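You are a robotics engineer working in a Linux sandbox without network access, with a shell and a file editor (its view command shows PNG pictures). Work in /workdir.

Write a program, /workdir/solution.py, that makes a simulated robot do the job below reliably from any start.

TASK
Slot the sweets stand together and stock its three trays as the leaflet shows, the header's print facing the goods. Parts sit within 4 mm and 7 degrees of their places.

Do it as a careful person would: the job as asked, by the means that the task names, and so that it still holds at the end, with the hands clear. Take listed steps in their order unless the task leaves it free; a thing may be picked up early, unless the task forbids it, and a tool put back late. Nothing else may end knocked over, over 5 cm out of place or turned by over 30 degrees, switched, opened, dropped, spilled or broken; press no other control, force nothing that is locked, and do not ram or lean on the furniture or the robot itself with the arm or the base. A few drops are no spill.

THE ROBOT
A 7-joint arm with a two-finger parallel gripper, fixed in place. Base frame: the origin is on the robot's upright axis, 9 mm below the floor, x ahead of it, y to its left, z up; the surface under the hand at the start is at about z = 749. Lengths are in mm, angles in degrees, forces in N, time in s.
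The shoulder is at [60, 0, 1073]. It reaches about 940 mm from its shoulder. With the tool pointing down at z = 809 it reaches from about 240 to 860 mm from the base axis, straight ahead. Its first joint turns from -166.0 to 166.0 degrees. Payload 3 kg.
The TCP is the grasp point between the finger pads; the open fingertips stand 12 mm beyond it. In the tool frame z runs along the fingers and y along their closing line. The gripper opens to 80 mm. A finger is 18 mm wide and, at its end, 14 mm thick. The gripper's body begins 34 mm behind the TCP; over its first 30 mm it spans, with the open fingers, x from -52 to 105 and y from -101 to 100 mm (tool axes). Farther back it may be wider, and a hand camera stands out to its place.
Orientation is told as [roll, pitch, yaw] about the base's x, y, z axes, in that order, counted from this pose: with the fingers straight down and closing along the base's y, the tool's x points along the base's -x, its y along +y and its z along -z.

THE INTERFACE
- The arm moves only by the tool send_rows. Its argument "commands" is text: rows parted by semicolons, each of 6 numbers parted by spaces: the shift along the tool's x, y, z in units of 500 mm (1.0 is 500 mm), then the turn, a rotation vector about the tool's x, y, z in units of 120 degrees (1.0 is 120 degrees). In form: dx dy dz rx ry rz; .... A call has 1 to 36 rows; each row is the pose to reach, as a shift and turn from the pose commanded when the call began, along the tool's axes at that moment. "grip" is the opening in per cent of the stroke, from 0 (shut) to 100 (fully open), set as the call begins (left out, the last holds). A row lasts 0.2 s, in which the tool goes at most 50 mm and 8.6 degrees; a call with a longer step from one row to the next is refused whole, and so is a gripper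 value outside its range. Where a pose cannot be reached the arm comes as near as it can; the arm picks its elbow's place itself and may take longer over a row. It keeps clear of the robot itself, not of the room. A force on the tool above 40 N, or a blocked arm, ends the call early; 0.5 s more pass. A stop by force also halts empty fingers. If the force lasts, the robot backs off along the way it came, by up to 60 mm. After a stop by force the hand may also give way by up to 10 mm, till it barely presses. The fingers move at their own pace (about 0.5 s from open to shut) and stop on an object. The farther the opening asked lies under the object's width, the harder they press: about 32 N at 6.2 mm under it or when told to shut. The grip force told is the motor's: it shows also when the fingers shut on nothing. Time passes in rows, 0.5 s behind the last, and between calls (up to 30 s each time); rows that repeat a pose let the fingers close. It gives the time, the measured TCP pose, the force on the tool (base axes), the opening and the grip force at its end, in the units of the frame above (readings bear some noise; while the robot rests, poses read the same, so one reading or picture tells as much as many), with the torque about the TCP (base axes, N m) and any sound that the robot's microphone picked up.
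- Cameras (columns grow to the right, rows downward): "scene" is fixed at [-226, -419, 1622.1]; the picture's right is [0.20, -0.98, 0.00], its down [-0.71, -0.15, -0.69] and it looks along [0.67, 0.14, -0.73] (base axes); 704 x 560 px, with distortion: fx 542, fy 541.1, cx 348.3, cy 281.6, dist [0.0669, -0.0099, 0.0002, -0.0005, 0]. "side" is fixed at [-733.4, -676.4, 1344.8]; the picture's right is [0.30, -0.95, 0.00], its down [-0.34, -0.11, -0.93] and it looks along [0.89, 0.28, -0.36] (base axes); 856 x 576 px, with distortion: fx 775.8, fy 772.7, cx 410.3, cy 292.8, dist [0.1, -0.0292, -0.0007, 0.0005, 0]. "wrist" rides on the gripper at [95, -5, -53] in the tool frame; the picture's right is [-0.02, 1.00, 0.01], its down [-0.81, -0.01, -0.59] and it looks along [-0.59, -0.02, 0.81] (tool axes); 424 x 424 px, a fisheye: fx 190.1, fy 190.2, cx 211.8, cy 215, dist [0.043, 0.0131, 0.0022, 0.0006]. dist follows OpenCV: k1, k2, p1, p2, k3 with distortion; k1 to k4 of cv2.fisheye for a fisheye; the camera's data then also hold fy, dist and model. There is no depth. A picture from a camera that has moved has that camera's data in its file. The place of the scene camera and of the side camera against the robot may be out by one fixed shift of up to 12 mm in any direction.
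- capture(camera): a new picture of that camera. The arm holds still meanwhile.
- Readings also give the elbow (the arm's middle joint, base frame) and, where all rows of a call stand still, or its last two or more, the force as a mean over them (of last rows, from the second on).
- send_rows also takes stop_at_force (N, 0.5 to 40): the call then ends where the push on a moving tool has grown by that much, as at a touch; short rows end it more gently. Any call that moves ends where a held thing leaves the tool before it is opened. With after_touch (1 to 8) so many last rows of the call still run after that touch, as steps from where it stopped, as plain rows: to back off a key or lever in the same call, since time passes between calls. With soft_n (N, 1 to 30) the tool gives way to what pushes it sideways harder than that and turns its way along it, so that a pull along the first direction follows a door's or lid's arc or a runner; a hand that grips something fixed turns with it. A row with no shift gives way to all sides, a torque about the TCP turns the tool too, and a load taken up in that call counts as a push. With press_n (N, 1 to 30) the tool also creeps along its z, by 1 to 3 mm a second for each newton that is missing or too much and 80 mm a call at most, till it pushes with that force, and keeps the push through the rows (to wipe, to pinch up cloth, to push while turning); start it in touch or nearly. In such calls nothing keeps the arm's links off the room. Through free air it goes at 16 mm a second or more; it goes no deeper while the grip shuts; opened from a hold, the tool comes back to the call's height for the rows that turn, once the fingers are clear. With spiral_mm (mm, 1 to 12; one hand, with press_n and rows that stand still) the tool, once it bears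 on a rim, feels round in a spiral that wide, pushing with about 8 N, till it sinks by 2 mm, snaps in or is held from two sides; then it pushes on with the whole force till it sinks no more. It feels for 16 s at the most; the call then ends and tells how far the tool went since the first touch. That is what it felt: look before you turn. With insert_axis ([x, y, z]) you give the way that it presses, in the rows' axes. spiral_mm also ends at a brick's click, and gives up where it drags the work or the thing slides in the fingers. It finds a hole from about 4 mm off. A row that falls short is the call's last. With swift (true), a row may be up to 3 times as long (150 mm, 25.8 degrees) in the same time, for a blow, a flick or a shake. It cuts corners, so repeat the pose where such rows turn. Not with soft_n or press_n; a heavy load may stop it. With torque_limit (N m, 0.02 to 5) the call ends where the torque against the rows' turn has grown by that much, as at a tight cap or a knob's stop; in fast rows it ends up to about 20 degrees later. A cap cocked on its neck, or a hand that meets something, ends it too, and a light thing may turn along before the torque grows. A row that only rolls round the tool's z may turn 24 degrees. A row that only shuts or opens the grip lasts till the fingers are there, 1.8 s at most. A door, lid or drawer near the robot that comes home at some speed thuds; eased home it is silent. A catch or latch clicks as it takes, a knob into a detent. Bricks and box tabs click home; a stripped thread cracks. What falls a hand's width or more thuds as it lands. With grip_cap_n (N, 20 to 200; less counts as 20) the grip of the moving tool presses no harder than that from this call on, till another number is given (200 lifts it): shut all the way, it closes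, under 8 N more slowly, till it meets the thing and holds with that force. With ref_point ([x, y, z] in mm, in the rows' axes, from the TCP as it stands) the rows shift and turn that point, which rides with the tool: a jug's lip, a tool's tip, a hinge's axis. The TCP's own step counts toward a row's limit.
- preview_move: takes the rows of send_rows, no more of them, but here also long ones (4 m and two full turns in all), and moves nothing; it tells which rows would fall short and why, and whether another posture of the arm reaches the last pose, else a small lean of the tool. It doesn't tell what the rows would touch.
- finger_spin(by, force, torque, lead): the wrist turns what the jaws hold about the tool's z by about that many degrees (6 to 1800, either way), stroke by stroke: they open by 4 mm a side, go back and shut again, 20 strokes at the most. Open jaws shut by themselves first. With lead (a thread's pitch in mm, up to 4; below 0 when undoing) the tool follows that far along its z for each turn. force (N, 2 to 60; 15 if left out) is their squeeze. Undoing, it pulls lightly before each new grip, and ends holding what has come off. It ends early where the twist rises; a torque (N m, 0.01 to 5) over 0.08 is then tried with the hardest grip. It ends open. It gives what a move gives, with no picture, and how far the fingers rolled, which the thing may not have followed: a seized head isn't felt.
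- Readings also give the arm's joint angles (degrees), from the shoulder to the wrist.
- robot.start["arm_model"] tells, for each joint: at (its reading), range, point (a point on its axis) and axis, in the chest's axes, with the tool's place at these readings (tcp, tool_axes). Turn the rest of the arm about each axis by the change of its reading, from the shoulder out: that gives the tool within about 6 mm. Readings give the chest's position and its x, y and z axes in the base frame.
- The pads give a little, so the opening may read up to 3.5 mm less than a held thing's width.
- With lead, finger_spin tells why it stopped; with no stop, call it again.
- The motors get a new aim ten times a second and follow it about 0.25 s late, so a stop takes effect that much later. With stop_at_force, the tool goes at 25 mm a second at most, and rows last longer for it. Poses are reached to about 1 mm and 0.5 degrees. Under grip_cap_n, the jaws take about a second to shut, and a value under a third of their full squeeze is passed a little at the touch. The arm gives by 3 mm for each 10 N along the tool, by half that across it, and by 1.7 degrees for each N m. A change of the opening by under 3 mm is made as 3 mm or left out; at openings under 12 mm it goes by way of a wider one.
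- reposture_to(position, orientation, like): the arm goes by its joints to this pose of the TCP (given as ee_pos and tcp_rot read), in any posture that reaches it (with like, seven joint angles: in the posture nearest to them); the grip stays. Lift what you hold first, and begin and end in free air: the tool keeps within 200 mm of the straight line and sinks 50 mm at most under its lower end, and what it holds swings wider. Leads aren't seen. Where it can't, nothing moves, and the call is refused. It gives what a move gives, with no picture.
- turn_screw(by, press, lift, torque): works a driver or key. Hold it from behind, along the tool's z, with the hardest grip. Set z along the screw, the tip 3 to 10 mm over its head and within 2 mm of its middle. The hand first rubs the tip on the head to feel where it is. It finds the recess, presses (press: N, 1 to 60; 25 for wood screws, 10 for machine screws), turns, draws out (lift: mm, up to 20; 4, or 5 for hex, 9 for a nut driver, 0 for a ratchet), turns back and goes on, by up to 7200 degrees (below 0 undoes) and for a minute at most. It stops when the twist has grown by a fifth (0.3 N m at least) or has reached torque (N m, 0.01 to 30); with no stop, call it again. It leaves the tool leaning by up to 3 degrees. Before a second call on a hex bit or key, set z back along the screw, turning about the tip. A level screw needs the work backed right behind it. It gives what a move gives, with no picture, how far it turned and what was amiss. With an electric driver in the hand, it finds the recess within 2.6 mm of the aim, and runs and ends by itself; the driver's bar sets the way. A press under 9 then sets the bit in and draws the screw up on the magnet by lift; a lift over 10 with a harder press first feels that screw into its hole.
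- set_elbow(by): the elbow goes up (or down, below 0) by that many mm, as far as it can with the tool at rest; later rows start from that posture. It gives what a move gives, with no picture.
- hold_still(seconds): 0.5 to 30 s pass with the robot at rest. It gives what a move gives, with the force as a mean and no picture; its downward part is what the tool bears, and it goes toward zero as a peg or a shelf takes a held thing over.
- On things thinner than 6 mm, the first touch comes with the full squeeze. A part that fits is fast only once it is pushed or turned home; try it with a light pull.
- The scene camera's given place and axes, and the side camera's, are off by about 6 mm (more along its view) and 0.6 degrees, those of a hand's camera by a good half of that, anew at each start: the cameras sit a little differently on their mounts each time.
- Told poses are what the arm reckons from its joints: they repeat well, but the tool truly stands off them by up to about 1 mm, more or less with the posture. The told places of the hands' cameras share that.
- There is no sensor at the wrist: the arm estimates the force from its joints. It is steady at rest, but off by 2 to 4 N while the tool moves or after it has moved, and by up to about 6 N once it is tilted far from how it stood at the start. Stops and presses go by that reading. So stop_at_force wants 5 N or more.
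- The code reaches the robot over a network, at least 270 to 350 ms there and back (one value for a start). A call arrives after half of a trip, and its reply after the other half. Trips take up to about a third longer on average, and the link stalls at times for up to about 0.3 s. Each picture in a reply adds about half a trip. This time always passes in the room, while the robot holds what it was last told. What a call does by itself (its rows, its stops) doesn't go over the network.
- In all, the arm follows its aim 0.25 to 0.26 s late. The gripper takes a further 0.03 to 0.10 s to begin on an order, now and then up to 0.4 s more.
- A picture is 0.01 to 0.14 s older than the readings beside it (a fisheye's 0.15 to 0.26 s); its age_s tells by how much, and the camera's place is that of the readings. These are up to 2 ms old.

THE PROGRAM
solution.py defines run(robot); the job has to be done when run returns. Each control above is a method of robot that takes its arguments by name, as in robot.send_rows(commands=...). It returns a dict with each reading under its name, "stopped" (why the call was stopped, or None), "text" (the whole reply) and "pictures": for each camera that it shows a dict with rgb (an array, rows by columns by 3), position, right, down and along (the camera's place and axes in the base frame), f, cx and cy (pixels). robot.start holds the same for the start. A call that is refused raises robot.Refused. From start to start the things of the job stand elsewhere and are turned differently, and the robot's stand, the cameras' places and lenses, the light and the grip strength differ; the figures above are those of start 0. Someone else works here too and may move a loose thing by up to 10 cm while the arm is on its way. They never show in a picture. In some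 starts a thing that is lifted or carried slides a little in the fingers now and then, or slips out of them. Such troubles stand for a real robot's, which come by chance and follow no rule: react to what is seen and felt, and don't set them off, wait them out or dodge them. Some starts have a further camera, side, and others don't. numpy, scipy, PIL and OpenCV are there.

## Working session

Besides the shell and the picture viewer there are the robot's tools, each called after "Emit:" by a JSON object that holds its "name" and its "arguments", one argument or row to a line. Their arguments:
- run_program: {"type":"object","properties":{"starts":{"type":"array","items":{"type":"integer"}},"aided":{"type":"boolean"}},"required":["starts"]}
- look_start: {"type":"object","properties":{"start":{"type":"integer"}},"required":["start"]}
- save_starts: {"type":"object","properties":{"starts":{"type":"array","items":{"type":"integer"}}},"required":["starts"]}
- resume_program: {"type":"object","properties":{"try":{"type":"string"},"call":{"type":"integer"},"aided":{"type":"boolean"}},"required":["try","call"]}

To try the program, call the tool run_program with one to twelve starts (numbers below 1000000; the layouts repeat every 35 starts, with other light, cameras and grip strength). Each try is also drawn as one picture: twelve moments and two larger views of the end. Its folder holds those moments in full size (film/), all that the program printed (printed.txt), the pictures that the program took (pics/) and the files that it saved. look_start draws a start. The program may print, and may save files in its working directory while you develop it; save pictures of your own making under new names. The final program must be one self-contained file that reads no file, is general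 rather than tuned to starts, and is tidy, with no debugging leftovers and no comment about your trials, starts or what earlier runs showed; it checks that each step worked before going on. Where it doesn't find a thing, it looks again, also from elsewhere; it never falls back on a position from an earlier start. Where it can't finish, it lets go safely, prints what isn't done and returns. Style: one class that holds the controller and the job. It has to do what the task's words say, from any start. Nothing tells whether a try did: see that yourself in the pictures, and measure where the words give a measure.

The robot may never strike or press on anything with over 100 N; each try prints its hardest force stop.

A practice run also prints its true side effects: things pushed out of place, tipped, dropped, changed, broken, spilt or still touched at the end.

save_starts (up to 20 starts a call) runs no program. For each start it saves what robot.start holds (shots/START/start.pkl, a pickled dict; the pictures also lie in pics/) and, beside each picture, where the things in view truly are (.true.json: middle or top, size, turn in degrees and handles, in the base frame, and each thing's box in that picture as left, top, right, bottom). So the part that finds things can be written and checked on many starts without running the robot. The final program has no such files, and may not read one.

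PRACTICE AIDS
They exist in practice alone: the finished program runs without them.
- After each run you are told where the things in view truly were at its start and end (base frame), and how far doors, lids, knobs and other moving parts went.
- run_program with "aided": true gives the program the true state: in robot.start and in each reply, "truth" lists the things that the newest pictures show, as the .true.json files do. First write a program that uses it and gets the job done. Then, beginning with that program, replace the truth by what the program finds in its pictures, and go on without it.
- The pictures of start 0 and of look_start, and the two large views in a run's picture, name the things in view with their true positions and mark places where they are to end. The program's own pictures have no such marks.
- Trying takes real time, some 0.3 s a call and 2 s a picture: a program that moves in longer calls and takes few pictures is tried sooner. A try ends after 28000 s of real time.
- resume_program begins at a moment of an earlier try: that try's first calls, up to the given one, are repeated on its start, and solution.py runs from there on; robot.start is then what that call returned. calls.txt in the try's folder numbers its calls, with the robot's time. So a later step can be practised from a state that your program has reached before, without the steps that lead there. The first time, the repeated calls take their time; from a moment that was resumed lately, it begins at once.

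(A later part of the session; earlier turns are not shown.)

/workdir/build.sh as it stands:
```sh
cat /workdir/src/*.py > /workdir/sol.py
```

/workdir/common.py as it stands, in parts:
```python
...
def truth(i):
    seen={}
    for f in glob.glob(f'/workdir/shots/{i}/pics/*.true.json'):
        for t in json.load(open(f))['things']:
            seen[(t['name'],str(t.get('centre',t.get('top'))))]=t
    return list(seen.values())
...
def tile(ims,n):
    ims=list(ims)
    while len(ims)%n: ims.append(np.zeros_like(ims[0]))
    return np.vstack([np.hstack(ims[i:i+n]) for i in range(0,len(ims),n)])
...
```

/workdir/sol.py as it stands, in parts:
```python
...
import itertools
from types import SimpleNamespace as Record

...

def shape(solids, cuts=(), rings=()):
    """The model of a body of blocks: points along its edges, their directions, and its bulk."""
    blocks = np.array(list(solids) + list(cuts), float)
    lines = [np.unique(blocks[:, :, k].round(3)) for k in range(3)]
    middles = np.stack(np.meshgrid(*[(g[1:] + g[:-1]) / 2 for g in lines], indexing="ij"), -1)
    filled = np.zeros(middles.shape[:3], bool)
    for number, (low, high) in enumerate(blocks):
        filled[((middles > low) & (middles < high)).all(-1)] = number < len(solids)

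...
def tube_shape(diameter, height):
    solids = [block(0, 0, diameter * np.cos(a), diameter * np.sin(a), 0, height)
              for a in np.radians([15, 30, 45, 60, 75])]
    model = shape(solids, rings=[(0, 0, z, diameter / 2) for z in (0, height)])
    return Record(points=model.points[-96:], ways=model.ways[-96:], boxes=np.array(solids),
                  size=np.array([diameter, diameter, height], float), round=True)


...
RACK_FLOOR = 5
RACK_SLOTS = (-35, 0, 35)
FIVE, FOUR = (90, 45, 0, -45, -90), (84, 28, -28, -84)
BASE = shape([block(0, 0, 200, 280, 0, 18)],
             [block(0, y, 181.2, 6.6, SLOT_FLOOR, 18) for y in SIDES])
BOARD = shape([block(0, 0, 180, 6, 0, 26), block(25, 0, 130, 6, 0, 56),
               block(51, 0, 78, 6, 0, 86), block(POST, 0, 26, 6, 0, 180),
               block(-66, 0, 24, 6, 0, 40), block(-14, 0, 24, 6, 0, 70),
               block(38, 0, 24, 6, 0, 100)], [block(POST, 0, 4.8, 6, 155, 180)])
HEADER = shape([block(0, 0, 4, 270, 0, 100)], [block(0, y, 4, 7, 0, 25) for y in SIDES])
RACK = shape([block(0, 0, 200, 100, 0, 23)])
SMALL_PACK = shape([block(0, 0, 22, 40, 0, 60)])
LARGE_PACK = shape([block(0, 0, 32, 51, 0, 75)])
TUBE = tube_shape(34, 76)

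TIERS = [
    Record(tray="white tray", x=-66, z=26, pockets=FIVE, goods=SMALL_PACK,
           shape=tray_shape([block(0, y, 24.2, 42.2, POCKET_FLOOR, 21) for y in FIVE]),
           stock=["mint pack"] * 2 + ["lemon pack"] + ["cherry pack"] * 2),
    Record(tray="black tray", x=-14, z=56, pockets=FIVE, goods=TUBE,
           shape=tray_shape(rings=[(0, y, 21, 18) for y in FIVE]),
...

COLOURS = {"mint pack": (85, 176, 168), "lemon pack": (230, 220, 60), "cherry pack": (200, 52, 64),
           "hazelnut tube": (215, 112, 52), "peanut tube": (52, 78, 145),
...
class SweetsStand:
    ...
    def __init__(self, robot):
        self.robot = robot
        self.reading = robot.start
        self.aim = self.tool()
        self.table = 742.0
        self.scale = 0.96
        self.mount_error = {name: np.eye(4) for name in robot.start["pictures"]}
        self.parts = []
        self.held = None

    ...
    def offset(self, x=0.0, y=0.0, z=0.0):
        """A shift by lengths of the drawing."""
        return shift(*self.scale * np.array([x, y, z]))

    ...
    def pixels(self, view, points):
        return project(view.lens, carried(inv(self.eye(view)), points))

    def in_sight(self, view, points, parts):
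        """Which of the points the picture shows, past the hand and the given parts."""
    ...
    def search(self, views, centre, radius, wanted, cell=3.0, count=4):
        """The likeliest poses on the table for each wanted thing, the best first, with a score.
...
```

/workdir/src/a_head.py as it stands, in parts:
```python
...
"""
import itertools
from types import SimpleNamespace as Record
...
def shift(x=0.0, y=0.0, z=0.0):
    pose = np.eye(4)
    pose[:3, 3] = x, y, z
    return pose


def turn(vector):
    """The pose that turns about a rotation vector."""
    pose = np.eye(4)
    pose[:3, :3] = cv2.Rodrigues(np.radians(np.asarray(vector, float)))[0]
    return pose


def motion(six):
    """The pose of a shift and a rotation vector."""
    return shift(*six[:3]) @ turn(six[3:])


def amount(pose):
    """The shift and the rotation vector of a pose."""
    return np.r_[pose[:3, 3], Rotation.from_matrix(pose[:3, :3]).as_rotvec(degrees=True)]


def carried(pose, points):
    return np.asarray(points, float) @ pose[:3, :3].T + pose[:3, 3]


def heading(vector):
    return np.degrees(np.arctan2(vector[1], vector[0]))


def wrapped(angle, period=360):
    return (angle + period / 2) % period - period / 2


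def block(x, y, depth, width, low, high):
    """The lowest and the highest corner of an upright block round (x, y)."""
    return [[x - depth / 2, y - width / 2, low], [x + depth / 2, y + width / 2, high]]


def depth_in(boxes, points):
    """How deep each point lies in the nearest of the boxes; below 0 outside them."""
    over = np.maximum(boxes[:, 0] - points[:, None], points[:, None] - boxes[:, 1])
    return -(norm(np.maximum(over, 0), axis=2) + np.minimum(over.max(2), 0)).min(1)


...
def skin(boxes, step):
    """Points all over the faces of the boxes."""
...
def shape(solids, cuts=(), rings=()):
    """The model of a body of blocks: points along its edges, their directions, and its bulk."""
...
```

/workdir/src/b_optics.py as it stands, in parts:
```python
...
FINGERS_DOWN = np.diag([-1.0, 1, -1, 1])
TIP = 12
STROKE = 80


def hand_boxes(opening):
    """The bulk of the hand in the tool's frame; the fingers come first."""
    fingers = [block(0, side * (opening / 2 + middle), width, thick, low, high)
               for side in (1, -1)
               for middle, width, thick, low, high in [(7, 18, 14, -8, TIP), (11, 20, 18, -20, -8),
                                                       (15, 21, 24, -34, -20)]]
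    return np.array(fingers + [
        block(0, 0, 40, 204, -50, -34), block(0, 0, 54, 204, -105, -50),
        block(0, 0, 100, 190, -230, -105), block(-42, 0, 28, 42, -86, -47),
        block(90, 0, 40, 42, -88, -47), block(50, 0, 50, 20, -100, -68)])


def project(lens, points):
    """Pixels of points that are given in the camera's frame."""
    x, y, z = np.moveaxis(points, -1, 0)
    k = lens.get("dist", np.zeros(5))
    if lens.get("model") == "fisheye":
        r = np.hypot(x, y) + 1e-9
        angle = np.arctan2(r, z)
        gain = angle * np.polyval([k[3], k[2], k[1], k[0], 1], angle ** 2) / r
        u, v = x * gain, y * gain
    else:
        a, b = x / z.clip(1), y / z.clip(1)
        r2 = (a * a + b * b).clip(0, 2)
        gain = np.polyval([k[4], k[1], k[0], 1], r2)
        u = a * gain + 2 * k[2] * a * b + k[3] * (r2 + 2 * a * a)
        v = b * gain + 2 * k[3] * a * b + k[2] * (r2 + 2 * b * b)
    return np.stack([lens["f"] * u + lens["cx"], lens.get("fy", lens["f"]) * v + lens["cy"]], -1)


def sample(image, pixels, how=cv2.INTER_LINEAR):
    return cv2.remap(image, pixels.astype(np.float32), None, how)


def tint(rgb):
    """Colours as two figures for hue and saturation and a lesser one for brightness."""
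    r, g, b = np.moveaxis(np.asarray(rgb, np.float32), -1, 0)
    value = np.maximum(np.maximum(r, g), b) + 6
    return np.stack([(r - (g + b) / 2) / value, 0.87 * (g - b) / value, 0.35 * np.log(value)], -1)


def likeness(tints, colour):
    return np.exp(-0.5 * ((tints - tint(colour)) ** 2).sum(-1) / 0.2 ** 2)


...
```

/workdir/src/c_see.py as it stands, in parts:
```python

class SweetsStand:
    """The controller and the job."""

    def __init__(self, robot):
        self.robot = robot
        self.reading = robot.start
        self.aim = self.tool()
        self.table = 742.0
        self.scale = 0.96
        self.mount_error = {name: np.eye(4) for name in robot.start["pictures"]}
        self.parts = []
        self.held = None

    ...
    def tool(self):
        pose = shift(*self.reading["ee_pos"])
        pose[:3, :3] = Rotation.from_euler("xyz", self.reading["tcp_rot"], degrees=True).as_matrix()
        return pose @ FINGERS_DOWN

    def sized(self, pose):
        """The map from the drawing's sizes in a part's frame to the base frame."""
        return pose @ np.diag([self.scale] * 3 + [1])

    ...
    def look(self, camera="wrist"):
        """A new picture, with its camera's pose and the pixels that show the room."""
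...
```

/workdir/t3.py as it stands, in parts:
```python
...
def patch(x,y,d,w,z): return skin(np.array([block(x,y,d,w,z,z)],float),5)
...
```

View /workdir/v/a.png

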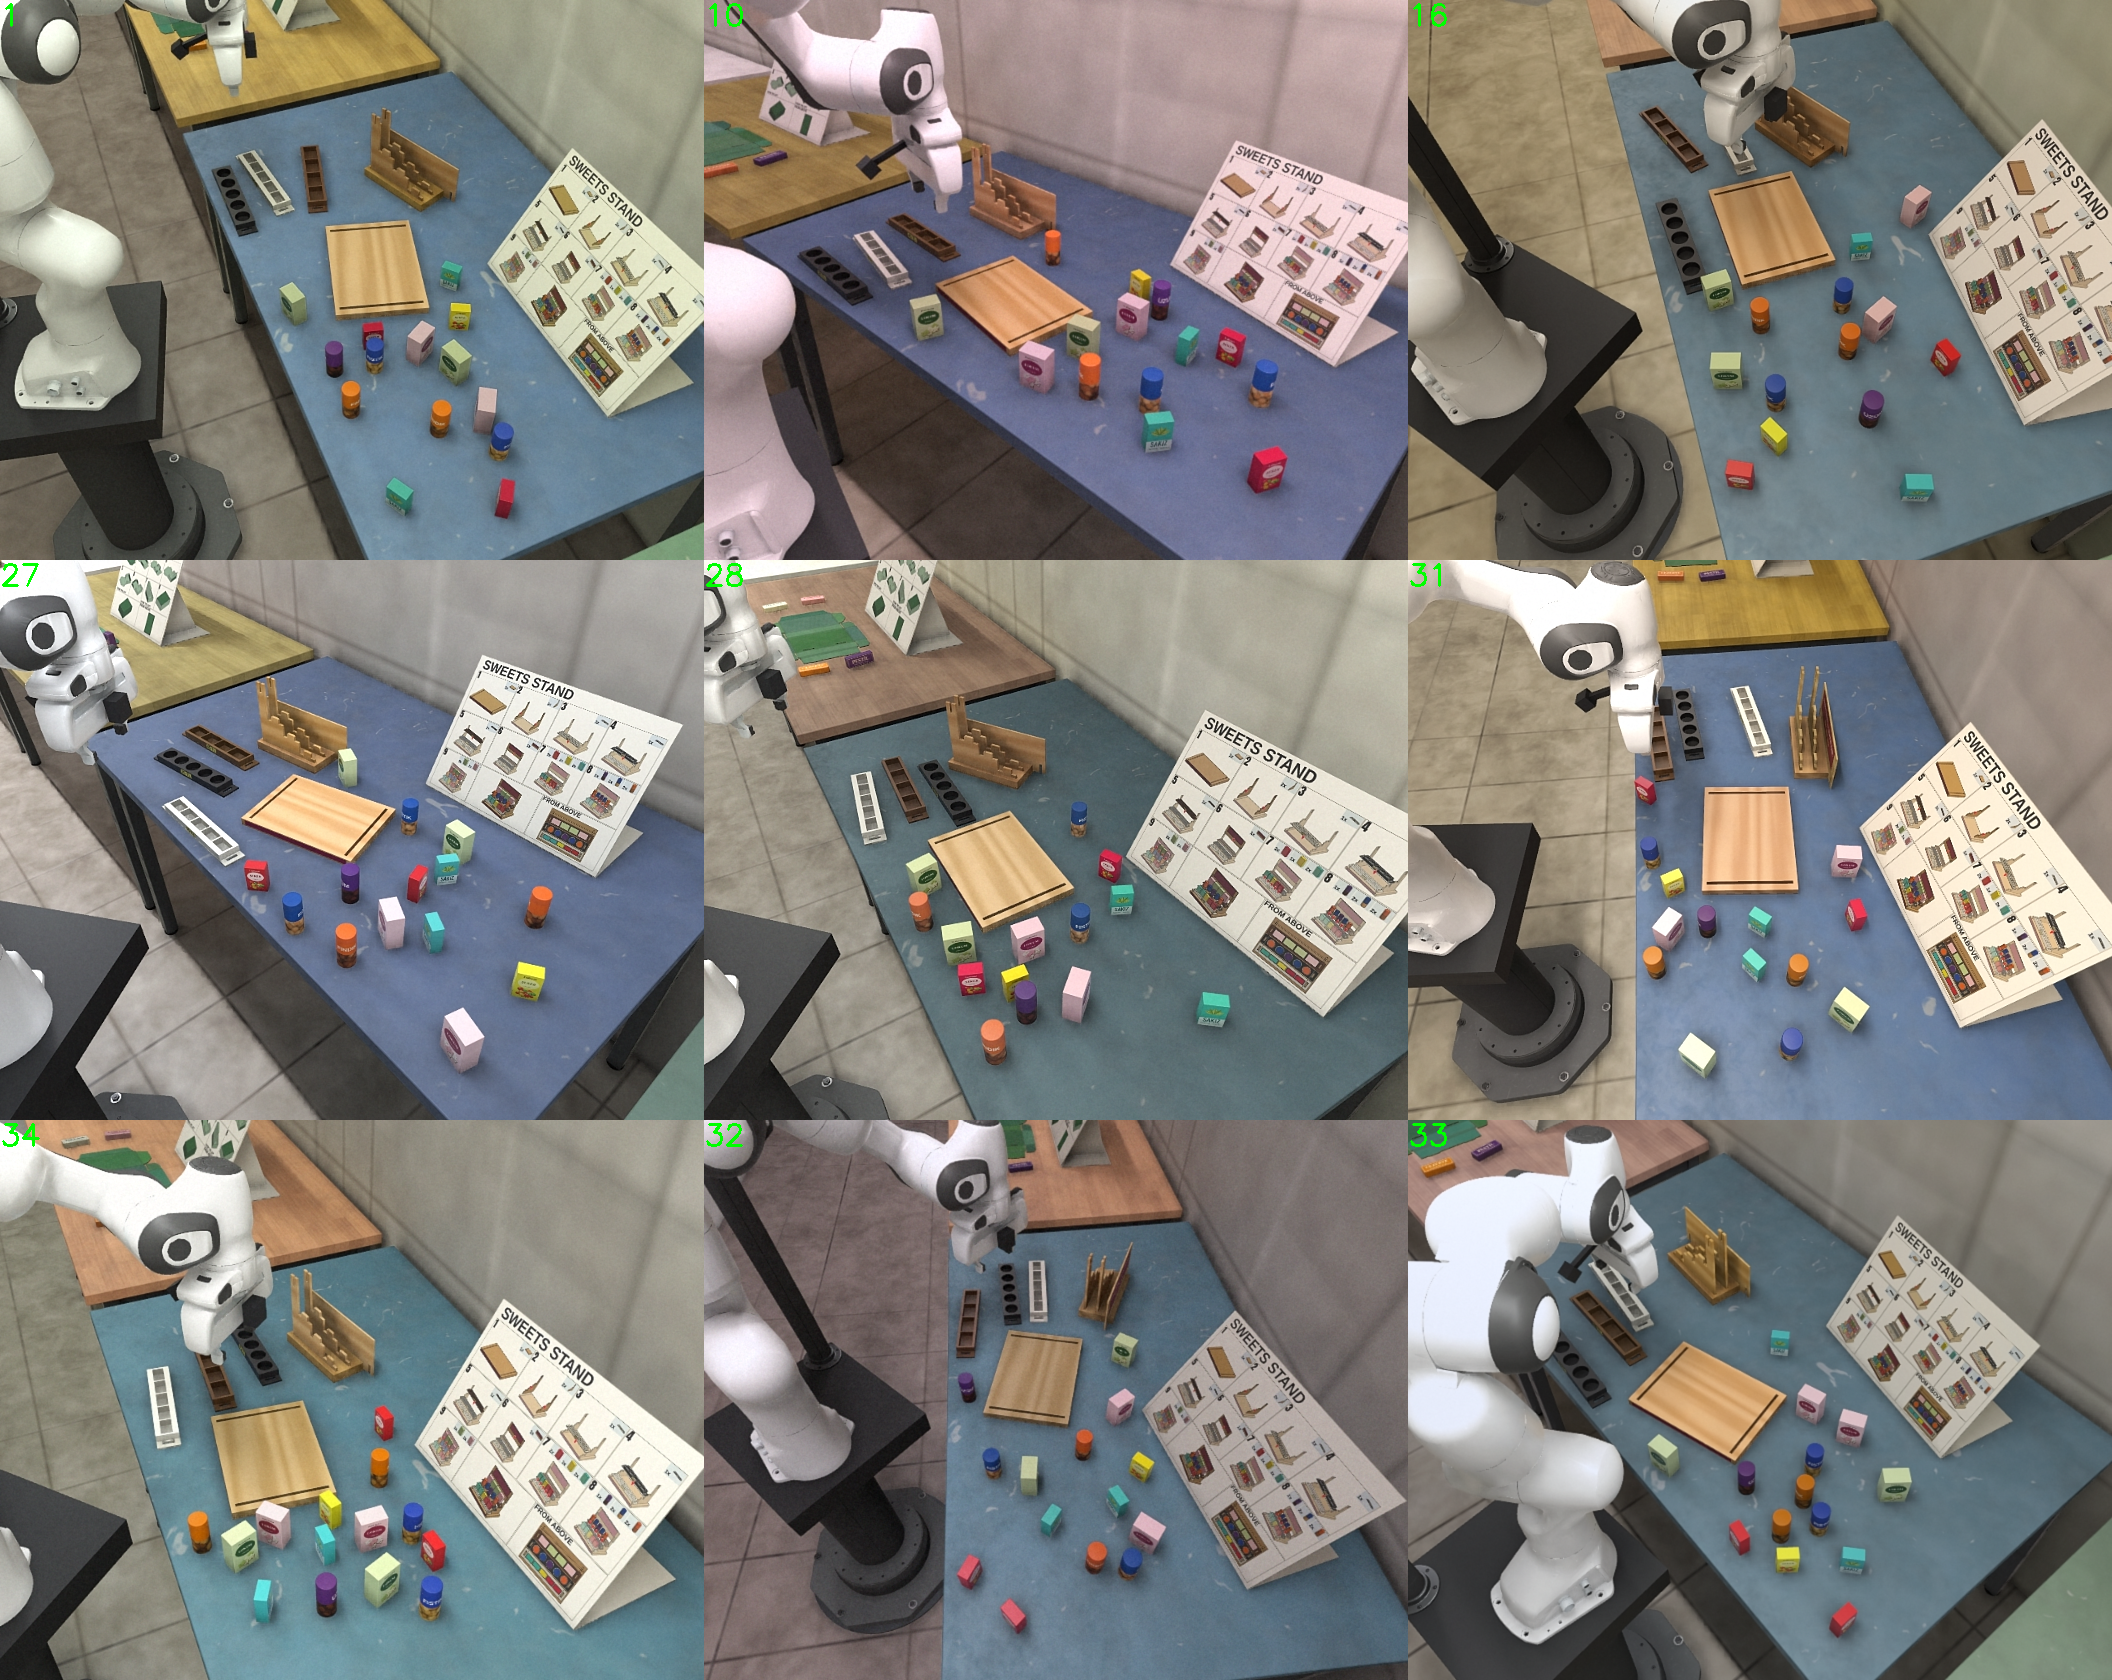

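```bash
cd /workdir && df -h . | tail -1 && python3 -c "
from common import *
print({tuple(np.round(start(i)['chest position'])) for i in range(35)})
# nominal sizes from the truth: size / scale, scale from the tray length
import collections
D=collections.defaultdict(list)
for i in list(range(37))+[70,105,140]:
    T=truth(i); s=np.mean([t['size'][0] for t in T if 'tray' in t['name']])/270
    for t in T: D[t['name']].append(np.array(t['size'])/s)
for k,v in D.items(): print(k,np.mean(v,0).round(2),np.std(v,0).round(2))
"
cat > src/d_move.py <<'EOF'

    # ---------------------------------------------------------------------------------- moving

    def stance(self, pose):
        """A tool pose as the arm sees it: radius, bearing, height, two leans and the twist."""
        way = pose[:3, 3] - self.shoulder
        local = turn(-heading(way) * Z) @ pose @ FINGERS_DOWN
        lean = tilt(local[:3, 2])
        twist = wrapped(heading((turn(-lean) @ local)[:3, 0]) - MID_TWIST) + MID_TWIST
        return np.array([norm(way[:2]), heading(way), way[2], lean[0], lean[1], twist])

    def posed(self, stance):
        radius, bearing, height, sideways, inward, twist = stance
        return (shift(*self.shoulder) @ turn(bearing * Z) @ shift(radius, 0, height)
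                @ turn([sideways, inward, 0]) @ turn(twist * Z) @ FINGERS_DOWN)

    def arm(self, pose):
        """Where the top of the hand, the wrist and the elbow are at a tool pose."""
        top = carried(pose, -HAND_LENGTH * Z)
        across = np.cross(pose[:3, 2], np.cross(pose[:3, 2], top - self.shoulder))
        wrist = top + WRIST_OFFSET * across / norm(across)
        way = wrist - self.shoulder
        span = norm(way)
        bend = np.arccos(np.clip((UPPER_ARM ** 2 + span ** 2 - FOREARM ** 2) / (2 * UPPER_ARM * span), -1, 1))
        up = Z - way * way[2] / span ** 2
        return top, wrist, self.shoulder + UPPER_ARM * (np.cos(bend) * way / span + np.sin(bend) * up / norm(up))

    def slack(self, pose):
        """How far a tool pose is from the nearest limit of the arm; below 0 beyond it."""
        _, wrist, elbow = self.arm(pose)
        _, bearing, _, sideways, inward, twist = self.stance(pose)
        span = norm(wrist - self.shoulder)
        ahead, _, up = carried(turn(-bearing * Z), wrist - elbow)
        cock = np.degrees(np.arctan2(ahead, -up)) - FOREARM_KINK + inward
        return min(SPAN[1] - span, span - SPAN[0], 2 * (cock - LEAST_COCK - 0.6 * abs(sideways)),
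                   2 * (TWIST - 0.6 * abs(sideways) - abs(twist - MID_TWIST)))

    def within_reach(self, stance):
        """The stance, moved in or out as far as it takes for the arm to reach it."""
        stance = np.array(stance, float)
        while self.slack(self.posed(stance)) < 0 and abs(stance[0] - EASY_RADIUS) > 5:
            stance[0] += 4 * np.sign(EASY_RADIUS - stance[0])
        return stance

    def relief(self, margin, without=None):
        """A map of how high things stand over the table, each of them widened by a margin."""
        columns = []
        for part in self.parts:
            if part is not without:
                corners = carried(self.sized(part.pose), box_corners(part.shape.boxes))
                columns += [corners.reshape(-1, 3)] if part.shape.round else list(corners)
        heights = np.zeros((2 * ROOM, 2 * ROOM), np.float32)
        for corners in sorted(columns, key=lambda corners: corners[:, 2].max()):
            outline = cv2.convexHull(((corners[:, :2] + ROOM) * 16).astype(np.int32))
            height = corners[:, 2].max() - self.table
            cv2.fillConvexPoly(heights, outline, height, shift=4)
            cv2.polylines(heights, [outline], True, height, 2 * margin - 1, shift=4)
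        return Record(heights=heights, margin=margin)

    def overlap(self, relief, points):
        """How far the points have to rise to be clear of everything by the map's margin."""
        columns, rows = (points[:, :2] + ROOM + 0.5).astype(int).clip(0, 2 * ROOM - 1).T
        return (relief.heights[rows, columns] - points[:, 2]).max() + self.table + relief.margin

    def bulk(self, pose, opening):
        """Points on the hand and the forearm at a tool pose."""
        top, wrist, elbow = self.arm(pose)
        links = np.vstack([top, np.linspace(wrist, elbow, 9)[:4]])
        return np.vstack([carried(pose, hand_skin(round(opening))), (links[:, None] + LINK).reshape(-1, 3)])

    def send(self, poses, **options):
        """Takes the tool through the poses. Tells whether it got to the end."""
        for first in range(0, len(poses), 20):
            start = self.tool()
            rows = [amount(inv(start) @ pose) / ROW_UNITS for pose in poses[first:first + 20]]
            self.reading = self.robot.send_rows(
                commands="; ".join(" ".join(f"{v:.6f}" for v in row) for row in rows), **options)
            if self.held:
                self.held.pose = self.tool() @ inv(start) @ self.held.pose
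            if self.reading["stopped"] or "out of reach" in self.reading["text"]:
                return False
        return True

    def slide(self, *goals, step=20, **options):
        """Takes the tool to the goals in straight lines."""
        poses = [self.tool()]
        for goal in goals:
            start = poses[-1]
            way = amount(inv(start) @ goal)
            count = int(max(norm(way[:3]) / step, norm(way[3:]) / min(step, 7.5))) + 1
            poses += [start @ motion(way * (k + 1) / count) for k in range(count)]
        return self.send(poses[1:] + poses[-1:], **options)

    def set_fingers(self, opening, **options):
        self.send([self.tool()] * 3, grip=min(100.0, 100 * opening / STROKE), **options)

    def travel(self, goal):
        """Takes the tool to a pose over everything in the way, and straight up and down at the ends."""
        relief = self.relief(TRAVEL_MARGIN, self.held)
        load = np.zeros((0, 3))
        if self.held:
            load = carried(inv(self.tool()) @ self.sized(self.held.pose), skin(self.held.shape.boxes, 8))
        for _ in range(3):
            start, end = self.stance(self.tool()), self.stance(goal)
            way = end - start
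            length = norm([way[0], np.radians(way[1]) * max(start[0], end[0]), way[2]])
            count = int(max(length / 30, (abs(way[1] + way[5]) + norm(way[3:5])) / 6)) + 2
            path = np.linspace(start, end, count)
            for _ in range(2):
                path[1:-1] = np.reshape([self.within_reach(stance) for stance in path[1:-1]], (-1, 6))
                path[:, 2] += [max(0, self.overlap(relief, np.vstack(
                    [self.bulk(pose, self.reading["width"]), carried(pose, load)])))
                               for pose in map(self.posed, path)]
            path[:, 2] = arch(path[:, 2])
            if self.slide(*map(self.posed, path), goal, step=45):
                return
            if self.reading["stopped"]:
                break
        raise Setback("the arm did not get where it should")

    def vantage(self, target, distance, twist=0.0, sideways=0.0, inward=0.0):
        """A free tool pose from which the hand's camera looks at a point."""
        pose = self.posed([0, heading(target - self.shoulder), 0, sideways, inward, twist])
        pose = shift(*target - carried(pose, CAMERA + distance * SIGHT)) @ pose
        relief = self.relief(2 * TRAVEL_MARGIN, self.held)
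        for _ in range(2):
            pose = self.posed(self.within_reach(self.stance(pose)))
            pose = shift(z=max(0, self.overlap(relief, self.bulk(pose, STROKE)))) @ pose
        return pose

    def look_from(self, pose):
        self.travel(pose)
        return self.look()
EOF
python3 - <<'EOF'
import re
p='/workdir/src/b_optics.py';s=open(p).read()
s=s.replace('''TIP = 12
STROKE = 80
''','''TIP = 12
STROKE = 80
CAMERA = np.array([90, 0, -52])
SIGHT = np.array([-0.3, 0, 0.954])
ROW_UNITS = np.array([500] * 3 + [120] * 3)

UPPER_ARM, FOREARM, WRIST_OFFSET, HAND_LENGTH = 326.6, 392.8, 88, 207
FOREARM_KINK = 12
SPAN = (232, 710)
LEAST_COCK = -25
MID_TWIST, TWIST = 45, 154
EASY_RADIUS = 550
LINK = np.array([80 * p / norm(p) for p in skin(np.array([block(0, 0, 2, 2, -1, 1)]), 0.25) if p[2] <= 0])

ROOM = 1300
TRAVEL_MARGIN = 18
''')
s=s.replace('''def project(lens''','''@functools.lru_cache
def hand_skin(opening):
    boxes = hand_boxes(opening)
    return np.vstack([skin(boxes[:6], 4), skin(np.delete(boxes[6:], 2, 0), 6), skin(boxes[8:9], 15)])


def project(lens''')
open(p,'w').write(s)
p='/workdir/src/a_head.py';s=open(p).read()
s=s.replace('import itertools','import functools\nimport itertools')
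s=s.replace('''def block(x''','''def tilt(up):
    """The rotation vector of the least turn that takes the upright to a direction."""
    axis = np.array([-up[1], up[0], 0])
    return axis * np.degrees(np.arctan2(norm(axis), up[2])) / (norm(axis) + 1e-12)


def arch(heights):
    """Heights that rise a step early, sink a step late and do not dip in between."""
    padded = np.pad(heights, 1, "edge")
    heights = np.maximum.reduce([padded[:-2], heights, padded[2:]])
    return np.minimum(np.maximum.accumulate(heights), np.maximum.accumulate(heights[::-1])[::-1])


def block(x''')
s=s.replace('''def depth_in(''','''def box_corners(boxes):
    return boxes[:, list(itertools.product((0, 1), repeat=3)), [0, 1, 2]]


def depth_in(''')
open(p,'w').write(s)
p='/workdir/src/c_see.py';s=open(p).read()
s=s.replace('''class SweetsStand:''','''class Setback(Exception):
    """A step that did not work out."""


class SweetsStand:''')
s=s.replace('''        self.aim = self.tool()
''','''        self.shoulder = np.add(robot.start["chest position"], robot.start["arm_model"]["point"][1])
''')
open(p,'w').write(s)
EOF
```

```text
/dev/vda        252G  1.8G   80G   3% /
{(np.float64(-0.0), np.float64(-0.0), np.float64(1073.0))}
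side board [  6.26 179.92 179.92] [0.14 0.37 0.37]
white stand tray [270.    47.98  21.06] [0.   0.31 0.27]
mint gum pack [40.03 22.02 60.03] [0.3  0.27 0.31]
lemon drop pack [40.03 22.02 60.03] [0.3  0.27 0.31]
cherry drop pack [40.03 22.02 60.03] [0.3  0.27 0.31]
black stand tray [270.    47.98  21.06] [0.   0.31 0.27]
hazelnut tube [34.25 34.25 75.92] [0.28 0.28 0.36]
peanut tube [34.25 34.25 75.92] [0.28 0.28 0.36]
raisin tube [34.25 34.25 75.92] [0.28 0.28 0.36]
brown stand tray [270.    47.98  21.06] [0.   0.31 0.27]
rose delight pack [50.98 32.08 75.06] [0.28 0.3  0.32]
```

```bash
cd /workdir && python3 - <<'EOF'
p='/workdir/src/a_head.py';s=open(p).read()
s=s.replace('TUBE = tube_shape(34, 76)\n','''TUBE = tube_shape(34.2, 76)

SHEET_HEIGHT, SHEET_WIDTH, SHEET_SLOPE = 328, 452, 60
PANEL, PANEL_SCALE = np.array([52, -139, 0]), 0.365
LEAFLET = shape([block(SHEET_HEIGHT / 2, 0, SHEET_HEIGHT, SHEET_WIDTH, -0.2, 0),
                 block(*PANEL[:2], *PANEL_SCALE * BASE.size[:2], 0, 0.1)])
LEAFLET.boxes = np.array([block(x, 0, 8, SHEET_WIDTH, -0.2, 0) for x in range(4, SHEET_HEIGHT, 8)])
''')
s=s.replace('''def shape(solids''','''def patch(x, y, depth, width, height):
    """Points all over a level rectangle."""
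    return np.unique(skin(np.array([block(x, y, depth, width, height, height)]), 5), axis=0)


def shape(solids''')
open(p,'w').write(s)
EOF
cat > src/e_find.py <<'EOF'

    # --------------------------------------------------------------------------------- finding

    def sweep(self, radius=500, twist=0):
        """Pictures of the whole table, which lies round the middle of the scene camera's view."""
        bearing = heading(self.middle - self.shoulder)
        side = 1 if self.stance(self.tool())[1] < bearing else -1
        height = self.table + 370 - self.shoulder[2]
        return [self.look_from(self.posed([radius, bearing + side * aside, height, 0, 0, twist]))
                for aside in (-55, -33, -11, 11, 33, 55)]

    def survey(self):
        """Finds every thing of the job, with more pictures from elsewhere for those that are missed."""
        self.set_fingers(STROKE)
        views = self.sweep()
        sweeps = [(620, 60), (420, -60)]
        for what, find in [("base", self.find_base), ("leaflet", self.find_leaflet),
                           ("base's front", self.measure_base), ("rack", self.find_rack),
                           ("trays and goods", self.find_loose), ("order of the goods", self.read_leaflet)]:
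            while not find(views):
                if not sweeps:
                    raise Setback(f"cannot make out the {what}")
                views += self.sweep(*sweeps.pop(0))

    def find_base(self, views):
        found, = self.search(views, self.middle, 480, [self.outline(BASE, COLOURS["base"])], cell=6)
        self.base = Record(name="base", shape=BASE, pose=found[0][1])
        return self.fit([[self.base]], views, (20, 20, 0, 0, 0, 5), WIDE, rig=RIG)[0] > 0.5

    def find_leaflet(self, views):
        foot = np.linspace(-Y, Y, 200) * SHEET_WIDTH / 2
        ends = np.vstack([patch(10, side * (SHEET_WIDTH / 2 + 25), 12, 14, 0) for side in (1, -1)])
        wanted = Record(points=foot, ways=np.tile(Y, (200, 1)), yaws=np.arange(0, 360, 2.5), patches=[
            (patch(10, 0, 12, SHEET_WIDTH - 30, 0), COLOURS["paper"]),
            (patch(-14, 0, 12, SHEET_WIDTH, 0), COLOURS["table"]), (ends, COLOURS["table"])])
        scale = self.scale
        for _, pose in self.search(views, self.base.pose[:3, 3], 850, [wanted], cell=5, count=6)[0]:
            self.leaflet = Record(name="leaflet", shape=LEAFLET, pose=pose @ turn(-SHEET_SLOPE * Y))
            quality, = self.fit([[self.leaflet]], views, (15, 15, 15, 2, 4, 2), WIDE, rig=(0,) * 6 + (0.04, 0))
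            self.leaflet.pose[:3, :3] *= self.scale / scale
            self.scale = scale
            if quality > 0.6:
                self.parts.append(self.leaflet)
                return True
        return False

    def measure_base(self, views):
        """Looks at the base from all sides, which calibrates the camera and shows the front's red strip."""
        views += [self.look_from(self.vantage(self.base.pose[:3, 3], *how)) for how in [
            (300, 180), (300, 90), (340, 0, 25), (340, 0, 0, -25), (340, 0, -25), (300, -90)]]
        quality, = self.fit([[self.base]], views, (20, 20, 0, 0, 0, 5), WIDE, rig=RIG)
        strip = np.linspace([-100.5, -100, 9], [-100.5, 100, 9], 20)
        front, back = [self.shows(views, self.base, carried(turn(a * Z), strip), "print") for a in (0, 180)]
        if back > front:
            self.base.pose = self.base.pose @ turn(180 * Z)
        if quality > 0.6:
            self.parts.append(self.base)
        return quality > 0.6

    def colours(self, views, part, points):
        """The tints of those points of a part that the pictures show."""
        points = carried(self.sized(part.pose), points)
        return np.vstack([tint(sample(view.rgb, self.pixels(view, points[None]))[0])[
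            self.in_sight(view, points, [part] + self.parts)] for view in views])

    def shows(self, views, part, points, colour):
        """How much the points of a part look like a colour, from 0 to 1."""
        alike = likeness(self.colours(views, part, points), COLOURS[colour])
        return alike.sum() / (len(alike) + 1)

    def nearest(self, views, pose, count=6):
        """The pictures that show a place best."""
        place = pose[None, :3, 3]
        return sorted(views, key=lambda view: (not self.in_sight(view, place, [])[0],
                                               norm(self.eye(view)[:3, 3] - place)))[:count]

    def find_rack(self, views):
        """Finds the header by its top edge and tries the ways in which the boards can stand beside it."""
        wanted = self.outline(HEADER, COLOURS["wood"])
        wanted.points = wanted.points + RACK_FLOOR * Z
        wanted.patches = [(patch(0, 0, 2, 260, 85), COLOURS["wood"])]
        tries = []
        for _, pose in self.search(views, self.base.pose[:3, 3], 650, [wanted], count=6)[0]:
            near = self.nearest(views, pose)
            for side, way in itertools.product((0, 180), repeat=2):
                rack = pose @ turn(side * Z) @ self.offset(-RACK_PITCH)
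                slots = [rack @ self.offset(x * RACK_PITCH, 0, RACK_FLOOR) for x in (1, 0, -1)]
                group = [Record(name="rack", shape=RACK, pose=rack),
                         Record(name="header", shape=HEADER, pose=slots[0])]
                group += [Record(name="side board", shape=BOARD, pose=slot @ turn((90 + way) * Z))
                          for slot in slots[1:]]
                tries.append((self.fit([group], near, (10, 15, 0, 0, 0, 3), (8, 5, 3, 2))[0], group, near))
        _, group, near = max(tries, key=lambda one: one[0])
        qualities = self.fit([[part] for part in group], near, (3, 3, 0.2, 0.5, 0.5, 0.5), (4, 3, 2, 2))
        if qualities.min() > 0.3:
            self.parts += group
        return qualities.min() > 0.3

    def find_loose(self, views, centre=None, radius=700):
        """Finds the trays and goods that are not known. Tells whether all are known now."""
        missing = Counter(LOOSE) - Counter(part.name for part in self.parts)
        wanted = [self.outline(SHAPES[name], COLOURS[name]) for name in missing]
        tries = []
        for name, found in zip(missing, self.search(views, self.middle if centre is None else centre, radius, wanted)):
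            for score, pose in found:
                part = Record(name=name, shape=SHAPES[name], pose=pose)
                quality, = self.fit([[part]], self.nearest(views, pose), (8, 8, 0, 0, 0, 8), (3, 2, 2))
                if quality > 0.6:
                    tries.append((score * quality ** 2, part))
        for _, part in sorted(tries, key=lambda one: -one[0]):
            if missing[part.name] and not any(self.clash(part, other) for other in self.parts):
                missing[part.name] -= 1
                self.parts.append(part)
        return not +missing

    def clash(self, part, other):
        """Whether two parts would be in the same place."""
        points = carried(inv(self.sized(other.pose)) @ self.sized(part.pose),
                         np.vstack([skin(part.shape.boxes, 12), part.shape.boxes.mean(1)]))
        return depth_in(other.shape.boxes, points).max() > 2

    def read_leaflet(self, views):
        """Reads off the leaflet's view from above which goods go into which pocket."""
        panel = carried(self.sized(self.leaflet.pose), PANEL)
        view = self.look_from(self.vantage(panel, 230, inward=-15))
        spot = patch(0, 0, 4, 8, 0)
        readings = []
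        for slip in itertools.product(range(-9, 10), range(-9, 10), [0]):
            stock, worst = [], 0
            for tier in TIERS:
                spots = PANEL + slip + PANEL_SCALE * np.array([[[tier.x, y, 0]] for y in tier.pockets]) + spot
                seen = tint(sample(view.rgb, self.pixels(view, carried(self.sized(self.leaflet.pose), spots))))
                unlike = norm(seen[:, None] - tint([[COLOURS[name]] for name in tier.stock]), axis=3).mean(2)
                pockets, goods = linear_sum_assignment(unlike)
                stock.append([tier.stock[k] for k in goods])
                worst += unlike[pockets, goods].mean() / len(TIERS)
            readings.append((worst, stock))
        worst, self.stock = min(readings)
        return worst < 0.3
EOF
python3 - <<'EOF'
p='/workdir/src/a_head.py';s=open(p).read()
s=s.replace('RACK_SLOTS = (-35, 0, 35)','RACK_PITCH = 35').replace('RACK = shape([block(0, 0, 200, 100, 0, 23)])','RACK = shape([block(0, 0, 100, 200, 0, 23)])')
s=s.replace('from types import','from collections import Counter\nfrom types import')
s=s.replace('''COLOURS = {''','''LOOSE = [name for tier in TIERS for name in [tier.tray] + tier.stock]
SHAPES = {"side board": BOARD, "header": HEADER, **{tier.tray: tier.shape for tier in TIERS},
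          **{name: tier.goods for tier in TIERS for name in tier.stock}}

COLOURS = {''')
open(p,'w').write(s)
p='/workdir/src/b_optics.py';s=open(p).read()
s=s.replace('''ROOM = 1300
''','''RIG = (4, 4, 5, 0.4, 0.4, 0.4, 0.04, 15)
WIDE = (10, 8, 6, 4, 3, 2, 2)
ROOM = 1300
''')
open(p,'w').write(s)
p='/workdir/src/c_see.py';s=open(p).read()
s=s.replace('''        self.parts = []
''','''        scene = robot.start["pictures"]["scene"]
        eye, along = np.array(scene["position"]), np.array(scene["along"])
        self.middle = eye + along * (self.table - eye[2]) / along[2]
        self.parts = []
        self.base = self.leaflet = self.stock = None
''')
open(p,'w').write(s)
EOF
cat > devrun.py <<'EOF'
"""dev harness: logs the calls, traces the fits, keeps checkpoints"""
import sys,pickle,time,traceback,copy,glob,os
sys.path.insert(0,'/workdir')
import numpy as np,cv2,sol
from sol import *
def show(T): return np.r_[T[:3,3],Rotation.from_matrix(T[:3,:3]).as_euler('xyz',degrees=True)].round(1).tolist()
def strip(r):
    r=dict(r)
    if r.get('pictures'): r['pictures']={k:{**v,'rgb':cv2.imencode('.png',np.asarray(v['rgb']))[1]} for k,v in r['pictures'].items()}
    return r
def dress(r):
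    r=dict(r)
    if r.get('pictures'): r['pictures']={k:{**v,'rgb':cv2.imdecode(v['rgb'],1)} for k,v in r['pictures'].items()}
    return r
class Log:
    def __init__(s,r): s.r=r;s.start=r.start;s.Refused=r.Refused;s.f=open('log.pkl','wb');s.n=0;pickle.dump(('start',{},strip(r.start)),s.f)
    def __getattr__(s,m):
        def call(**k):
            o=getattr(s.r,m)(**k);s.n+=1;pickle.dump((m,k,strip(o)),s.f);s.f.flush()
            if m!='capture' and (o['stopped'] or 'out of reach' in o['text'] or 'sound' in o['text'] or 'spiral_mm' in k):
                print('  !%d'%s.n,o['stopped'],o['ft_force'],[l for l in o['text'].split('\n') if l.split(':')[0] not in KNOWN])
            return o
        return call
KNOWN={'t','ee_pos','tcp_rot','ft_force','ft_torque','width','finger_force','joint angles','elbow','chest position','chest axes',"joints allow a turn about the tool's z of"}
def read(f):
    L=[];f=open(f,'rb')
    try:
        while 1:L.append(pickle.load(f))
    except (EOFError,pickle.UnpicklingError): return L
class End(BaseException):pass
class Replay:
    class Refused(Exception):pass
    def __init__(s,d,n=0): s.L=read(d+'/log.pkl');s.start=dress(s.L[0][2]);s.n=n
    def __getattr__(s,m):
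        def call(**k):
            s.n+=1
            if s.n>=len(s.L): raise End
            if m=='capture':
                while s.L[s.n][0]!=m: s.S.reading=s.L[s.n][2];s.n+=1
            elif s.L[s.n][0]=='capture': s.n-=1;return s.S.reading
            return dress(s.L[s.n][2])
        return call
ALL=dict(SHAPES,base=BASE,rack=RACK,leaflet=LEAFLET)
class P(pickle.Pickler):
    def persistent_id(s,o):
        for k,v in ALL.items():
            if o is v: return k
        for k,v in enumerate(TIERS):
            if o is v: return k
class U(pickle.Unpickler):
    def persistent_load(s,k): return TIERS[k] if isinstance(k,int) else ALL[k]
import io
def freeze(o): b=io.BytesIO();P(b).dump(o);return b.getvalue()
def thaw(b): return U(io.BytesIO(b)).load()
class Dev(SweetsStand):
    quiet=True;store=None
    def state(s): return freeze({k:({a:b for a,b in v.items() if a!='pictures'} if k=='reading' else v) for k,v in s.__dict__.items() if k not in('robot','store')})
    def look(s,*a,**k):
        v=super().look(*a,**k);v.n=s.robot.n
        if s.store: pickle.dump(('look',v.n,s.state()),s.store);s.store.flush()
        return v
    def mark(s,name):
        print('== %s @%d t=%.0f cpu=%.0f'%(name,s.robot.n,s.reading['t'],time.process_time()))
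        if s.store: pickle.dump(('mark',s.robot.n,s.state()),s.store);s.store.flush()
    def fit(s,groups,views,*a,**k):
        old=[g[0].pose for g in groups];q=super().fit(groups,views,*a,**k)
        if not s.quiet:
            print('   fit',sys._getframe(1).f_code.co_name,[v.n for v in views][-3:],'; '.join('%s q%.2f %s'%(g[0].name,x,amount(inv(o)@g[0].pose).round(1).tolist()) for g,o,x in zip(groups,old,q)))
        return q
def blank(robot,st):
    S=Dev.__new__(Dev);S.__init__(Record(start=pickle.load(open('/workdir/shots/0/start.pkl','rb'))));S.__dict__.update(thaw(st));S.robot=robot;return S
def at(d,n):
    """offline: the state just before picture n, and that picture"""
    d=glob.glob('/workdir/runs/'+d+'*')[0]
    if d not in CACHE: CACHE[d]=(read(d+'/states.pkl'),Replay(d))
    st,r=CACHE[d];k,n,b=[x for x in st if x[0]=='look' and x[1]>=n][0]
    r.n=n-1;S=blank(r,b);r.S=S;return S,S.look(**r.L[n][1])
CACHE={}
def begin(robot,resume=None):
    r=Log(robot)
    if resume:
        S=blank(r,[x for x in read('/workdir/runs/%s/states.pkl'%resume[0]) if x[0]=='mark' and x[1]==resume[1]][0][2])
        if 'ee_pos' in robot.start: S.reading=robot.start
    else: S=Dev(r)
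    S.store=open('states.pkl','wb');return S
EOF
cat > solution.py <<'EOF'
import sys; sys.path.insert(0,'/workdir')
from devrun import *
def run(robot):
    S=begin(robot)
    S.survey();S.mark('surveyed')
    print(S.table,S.scale,[[n[:3] for n in t] for t in S.stock])
EOF
sh build.sh && python3 -c "import devrun"
```

```text
(no output)
```

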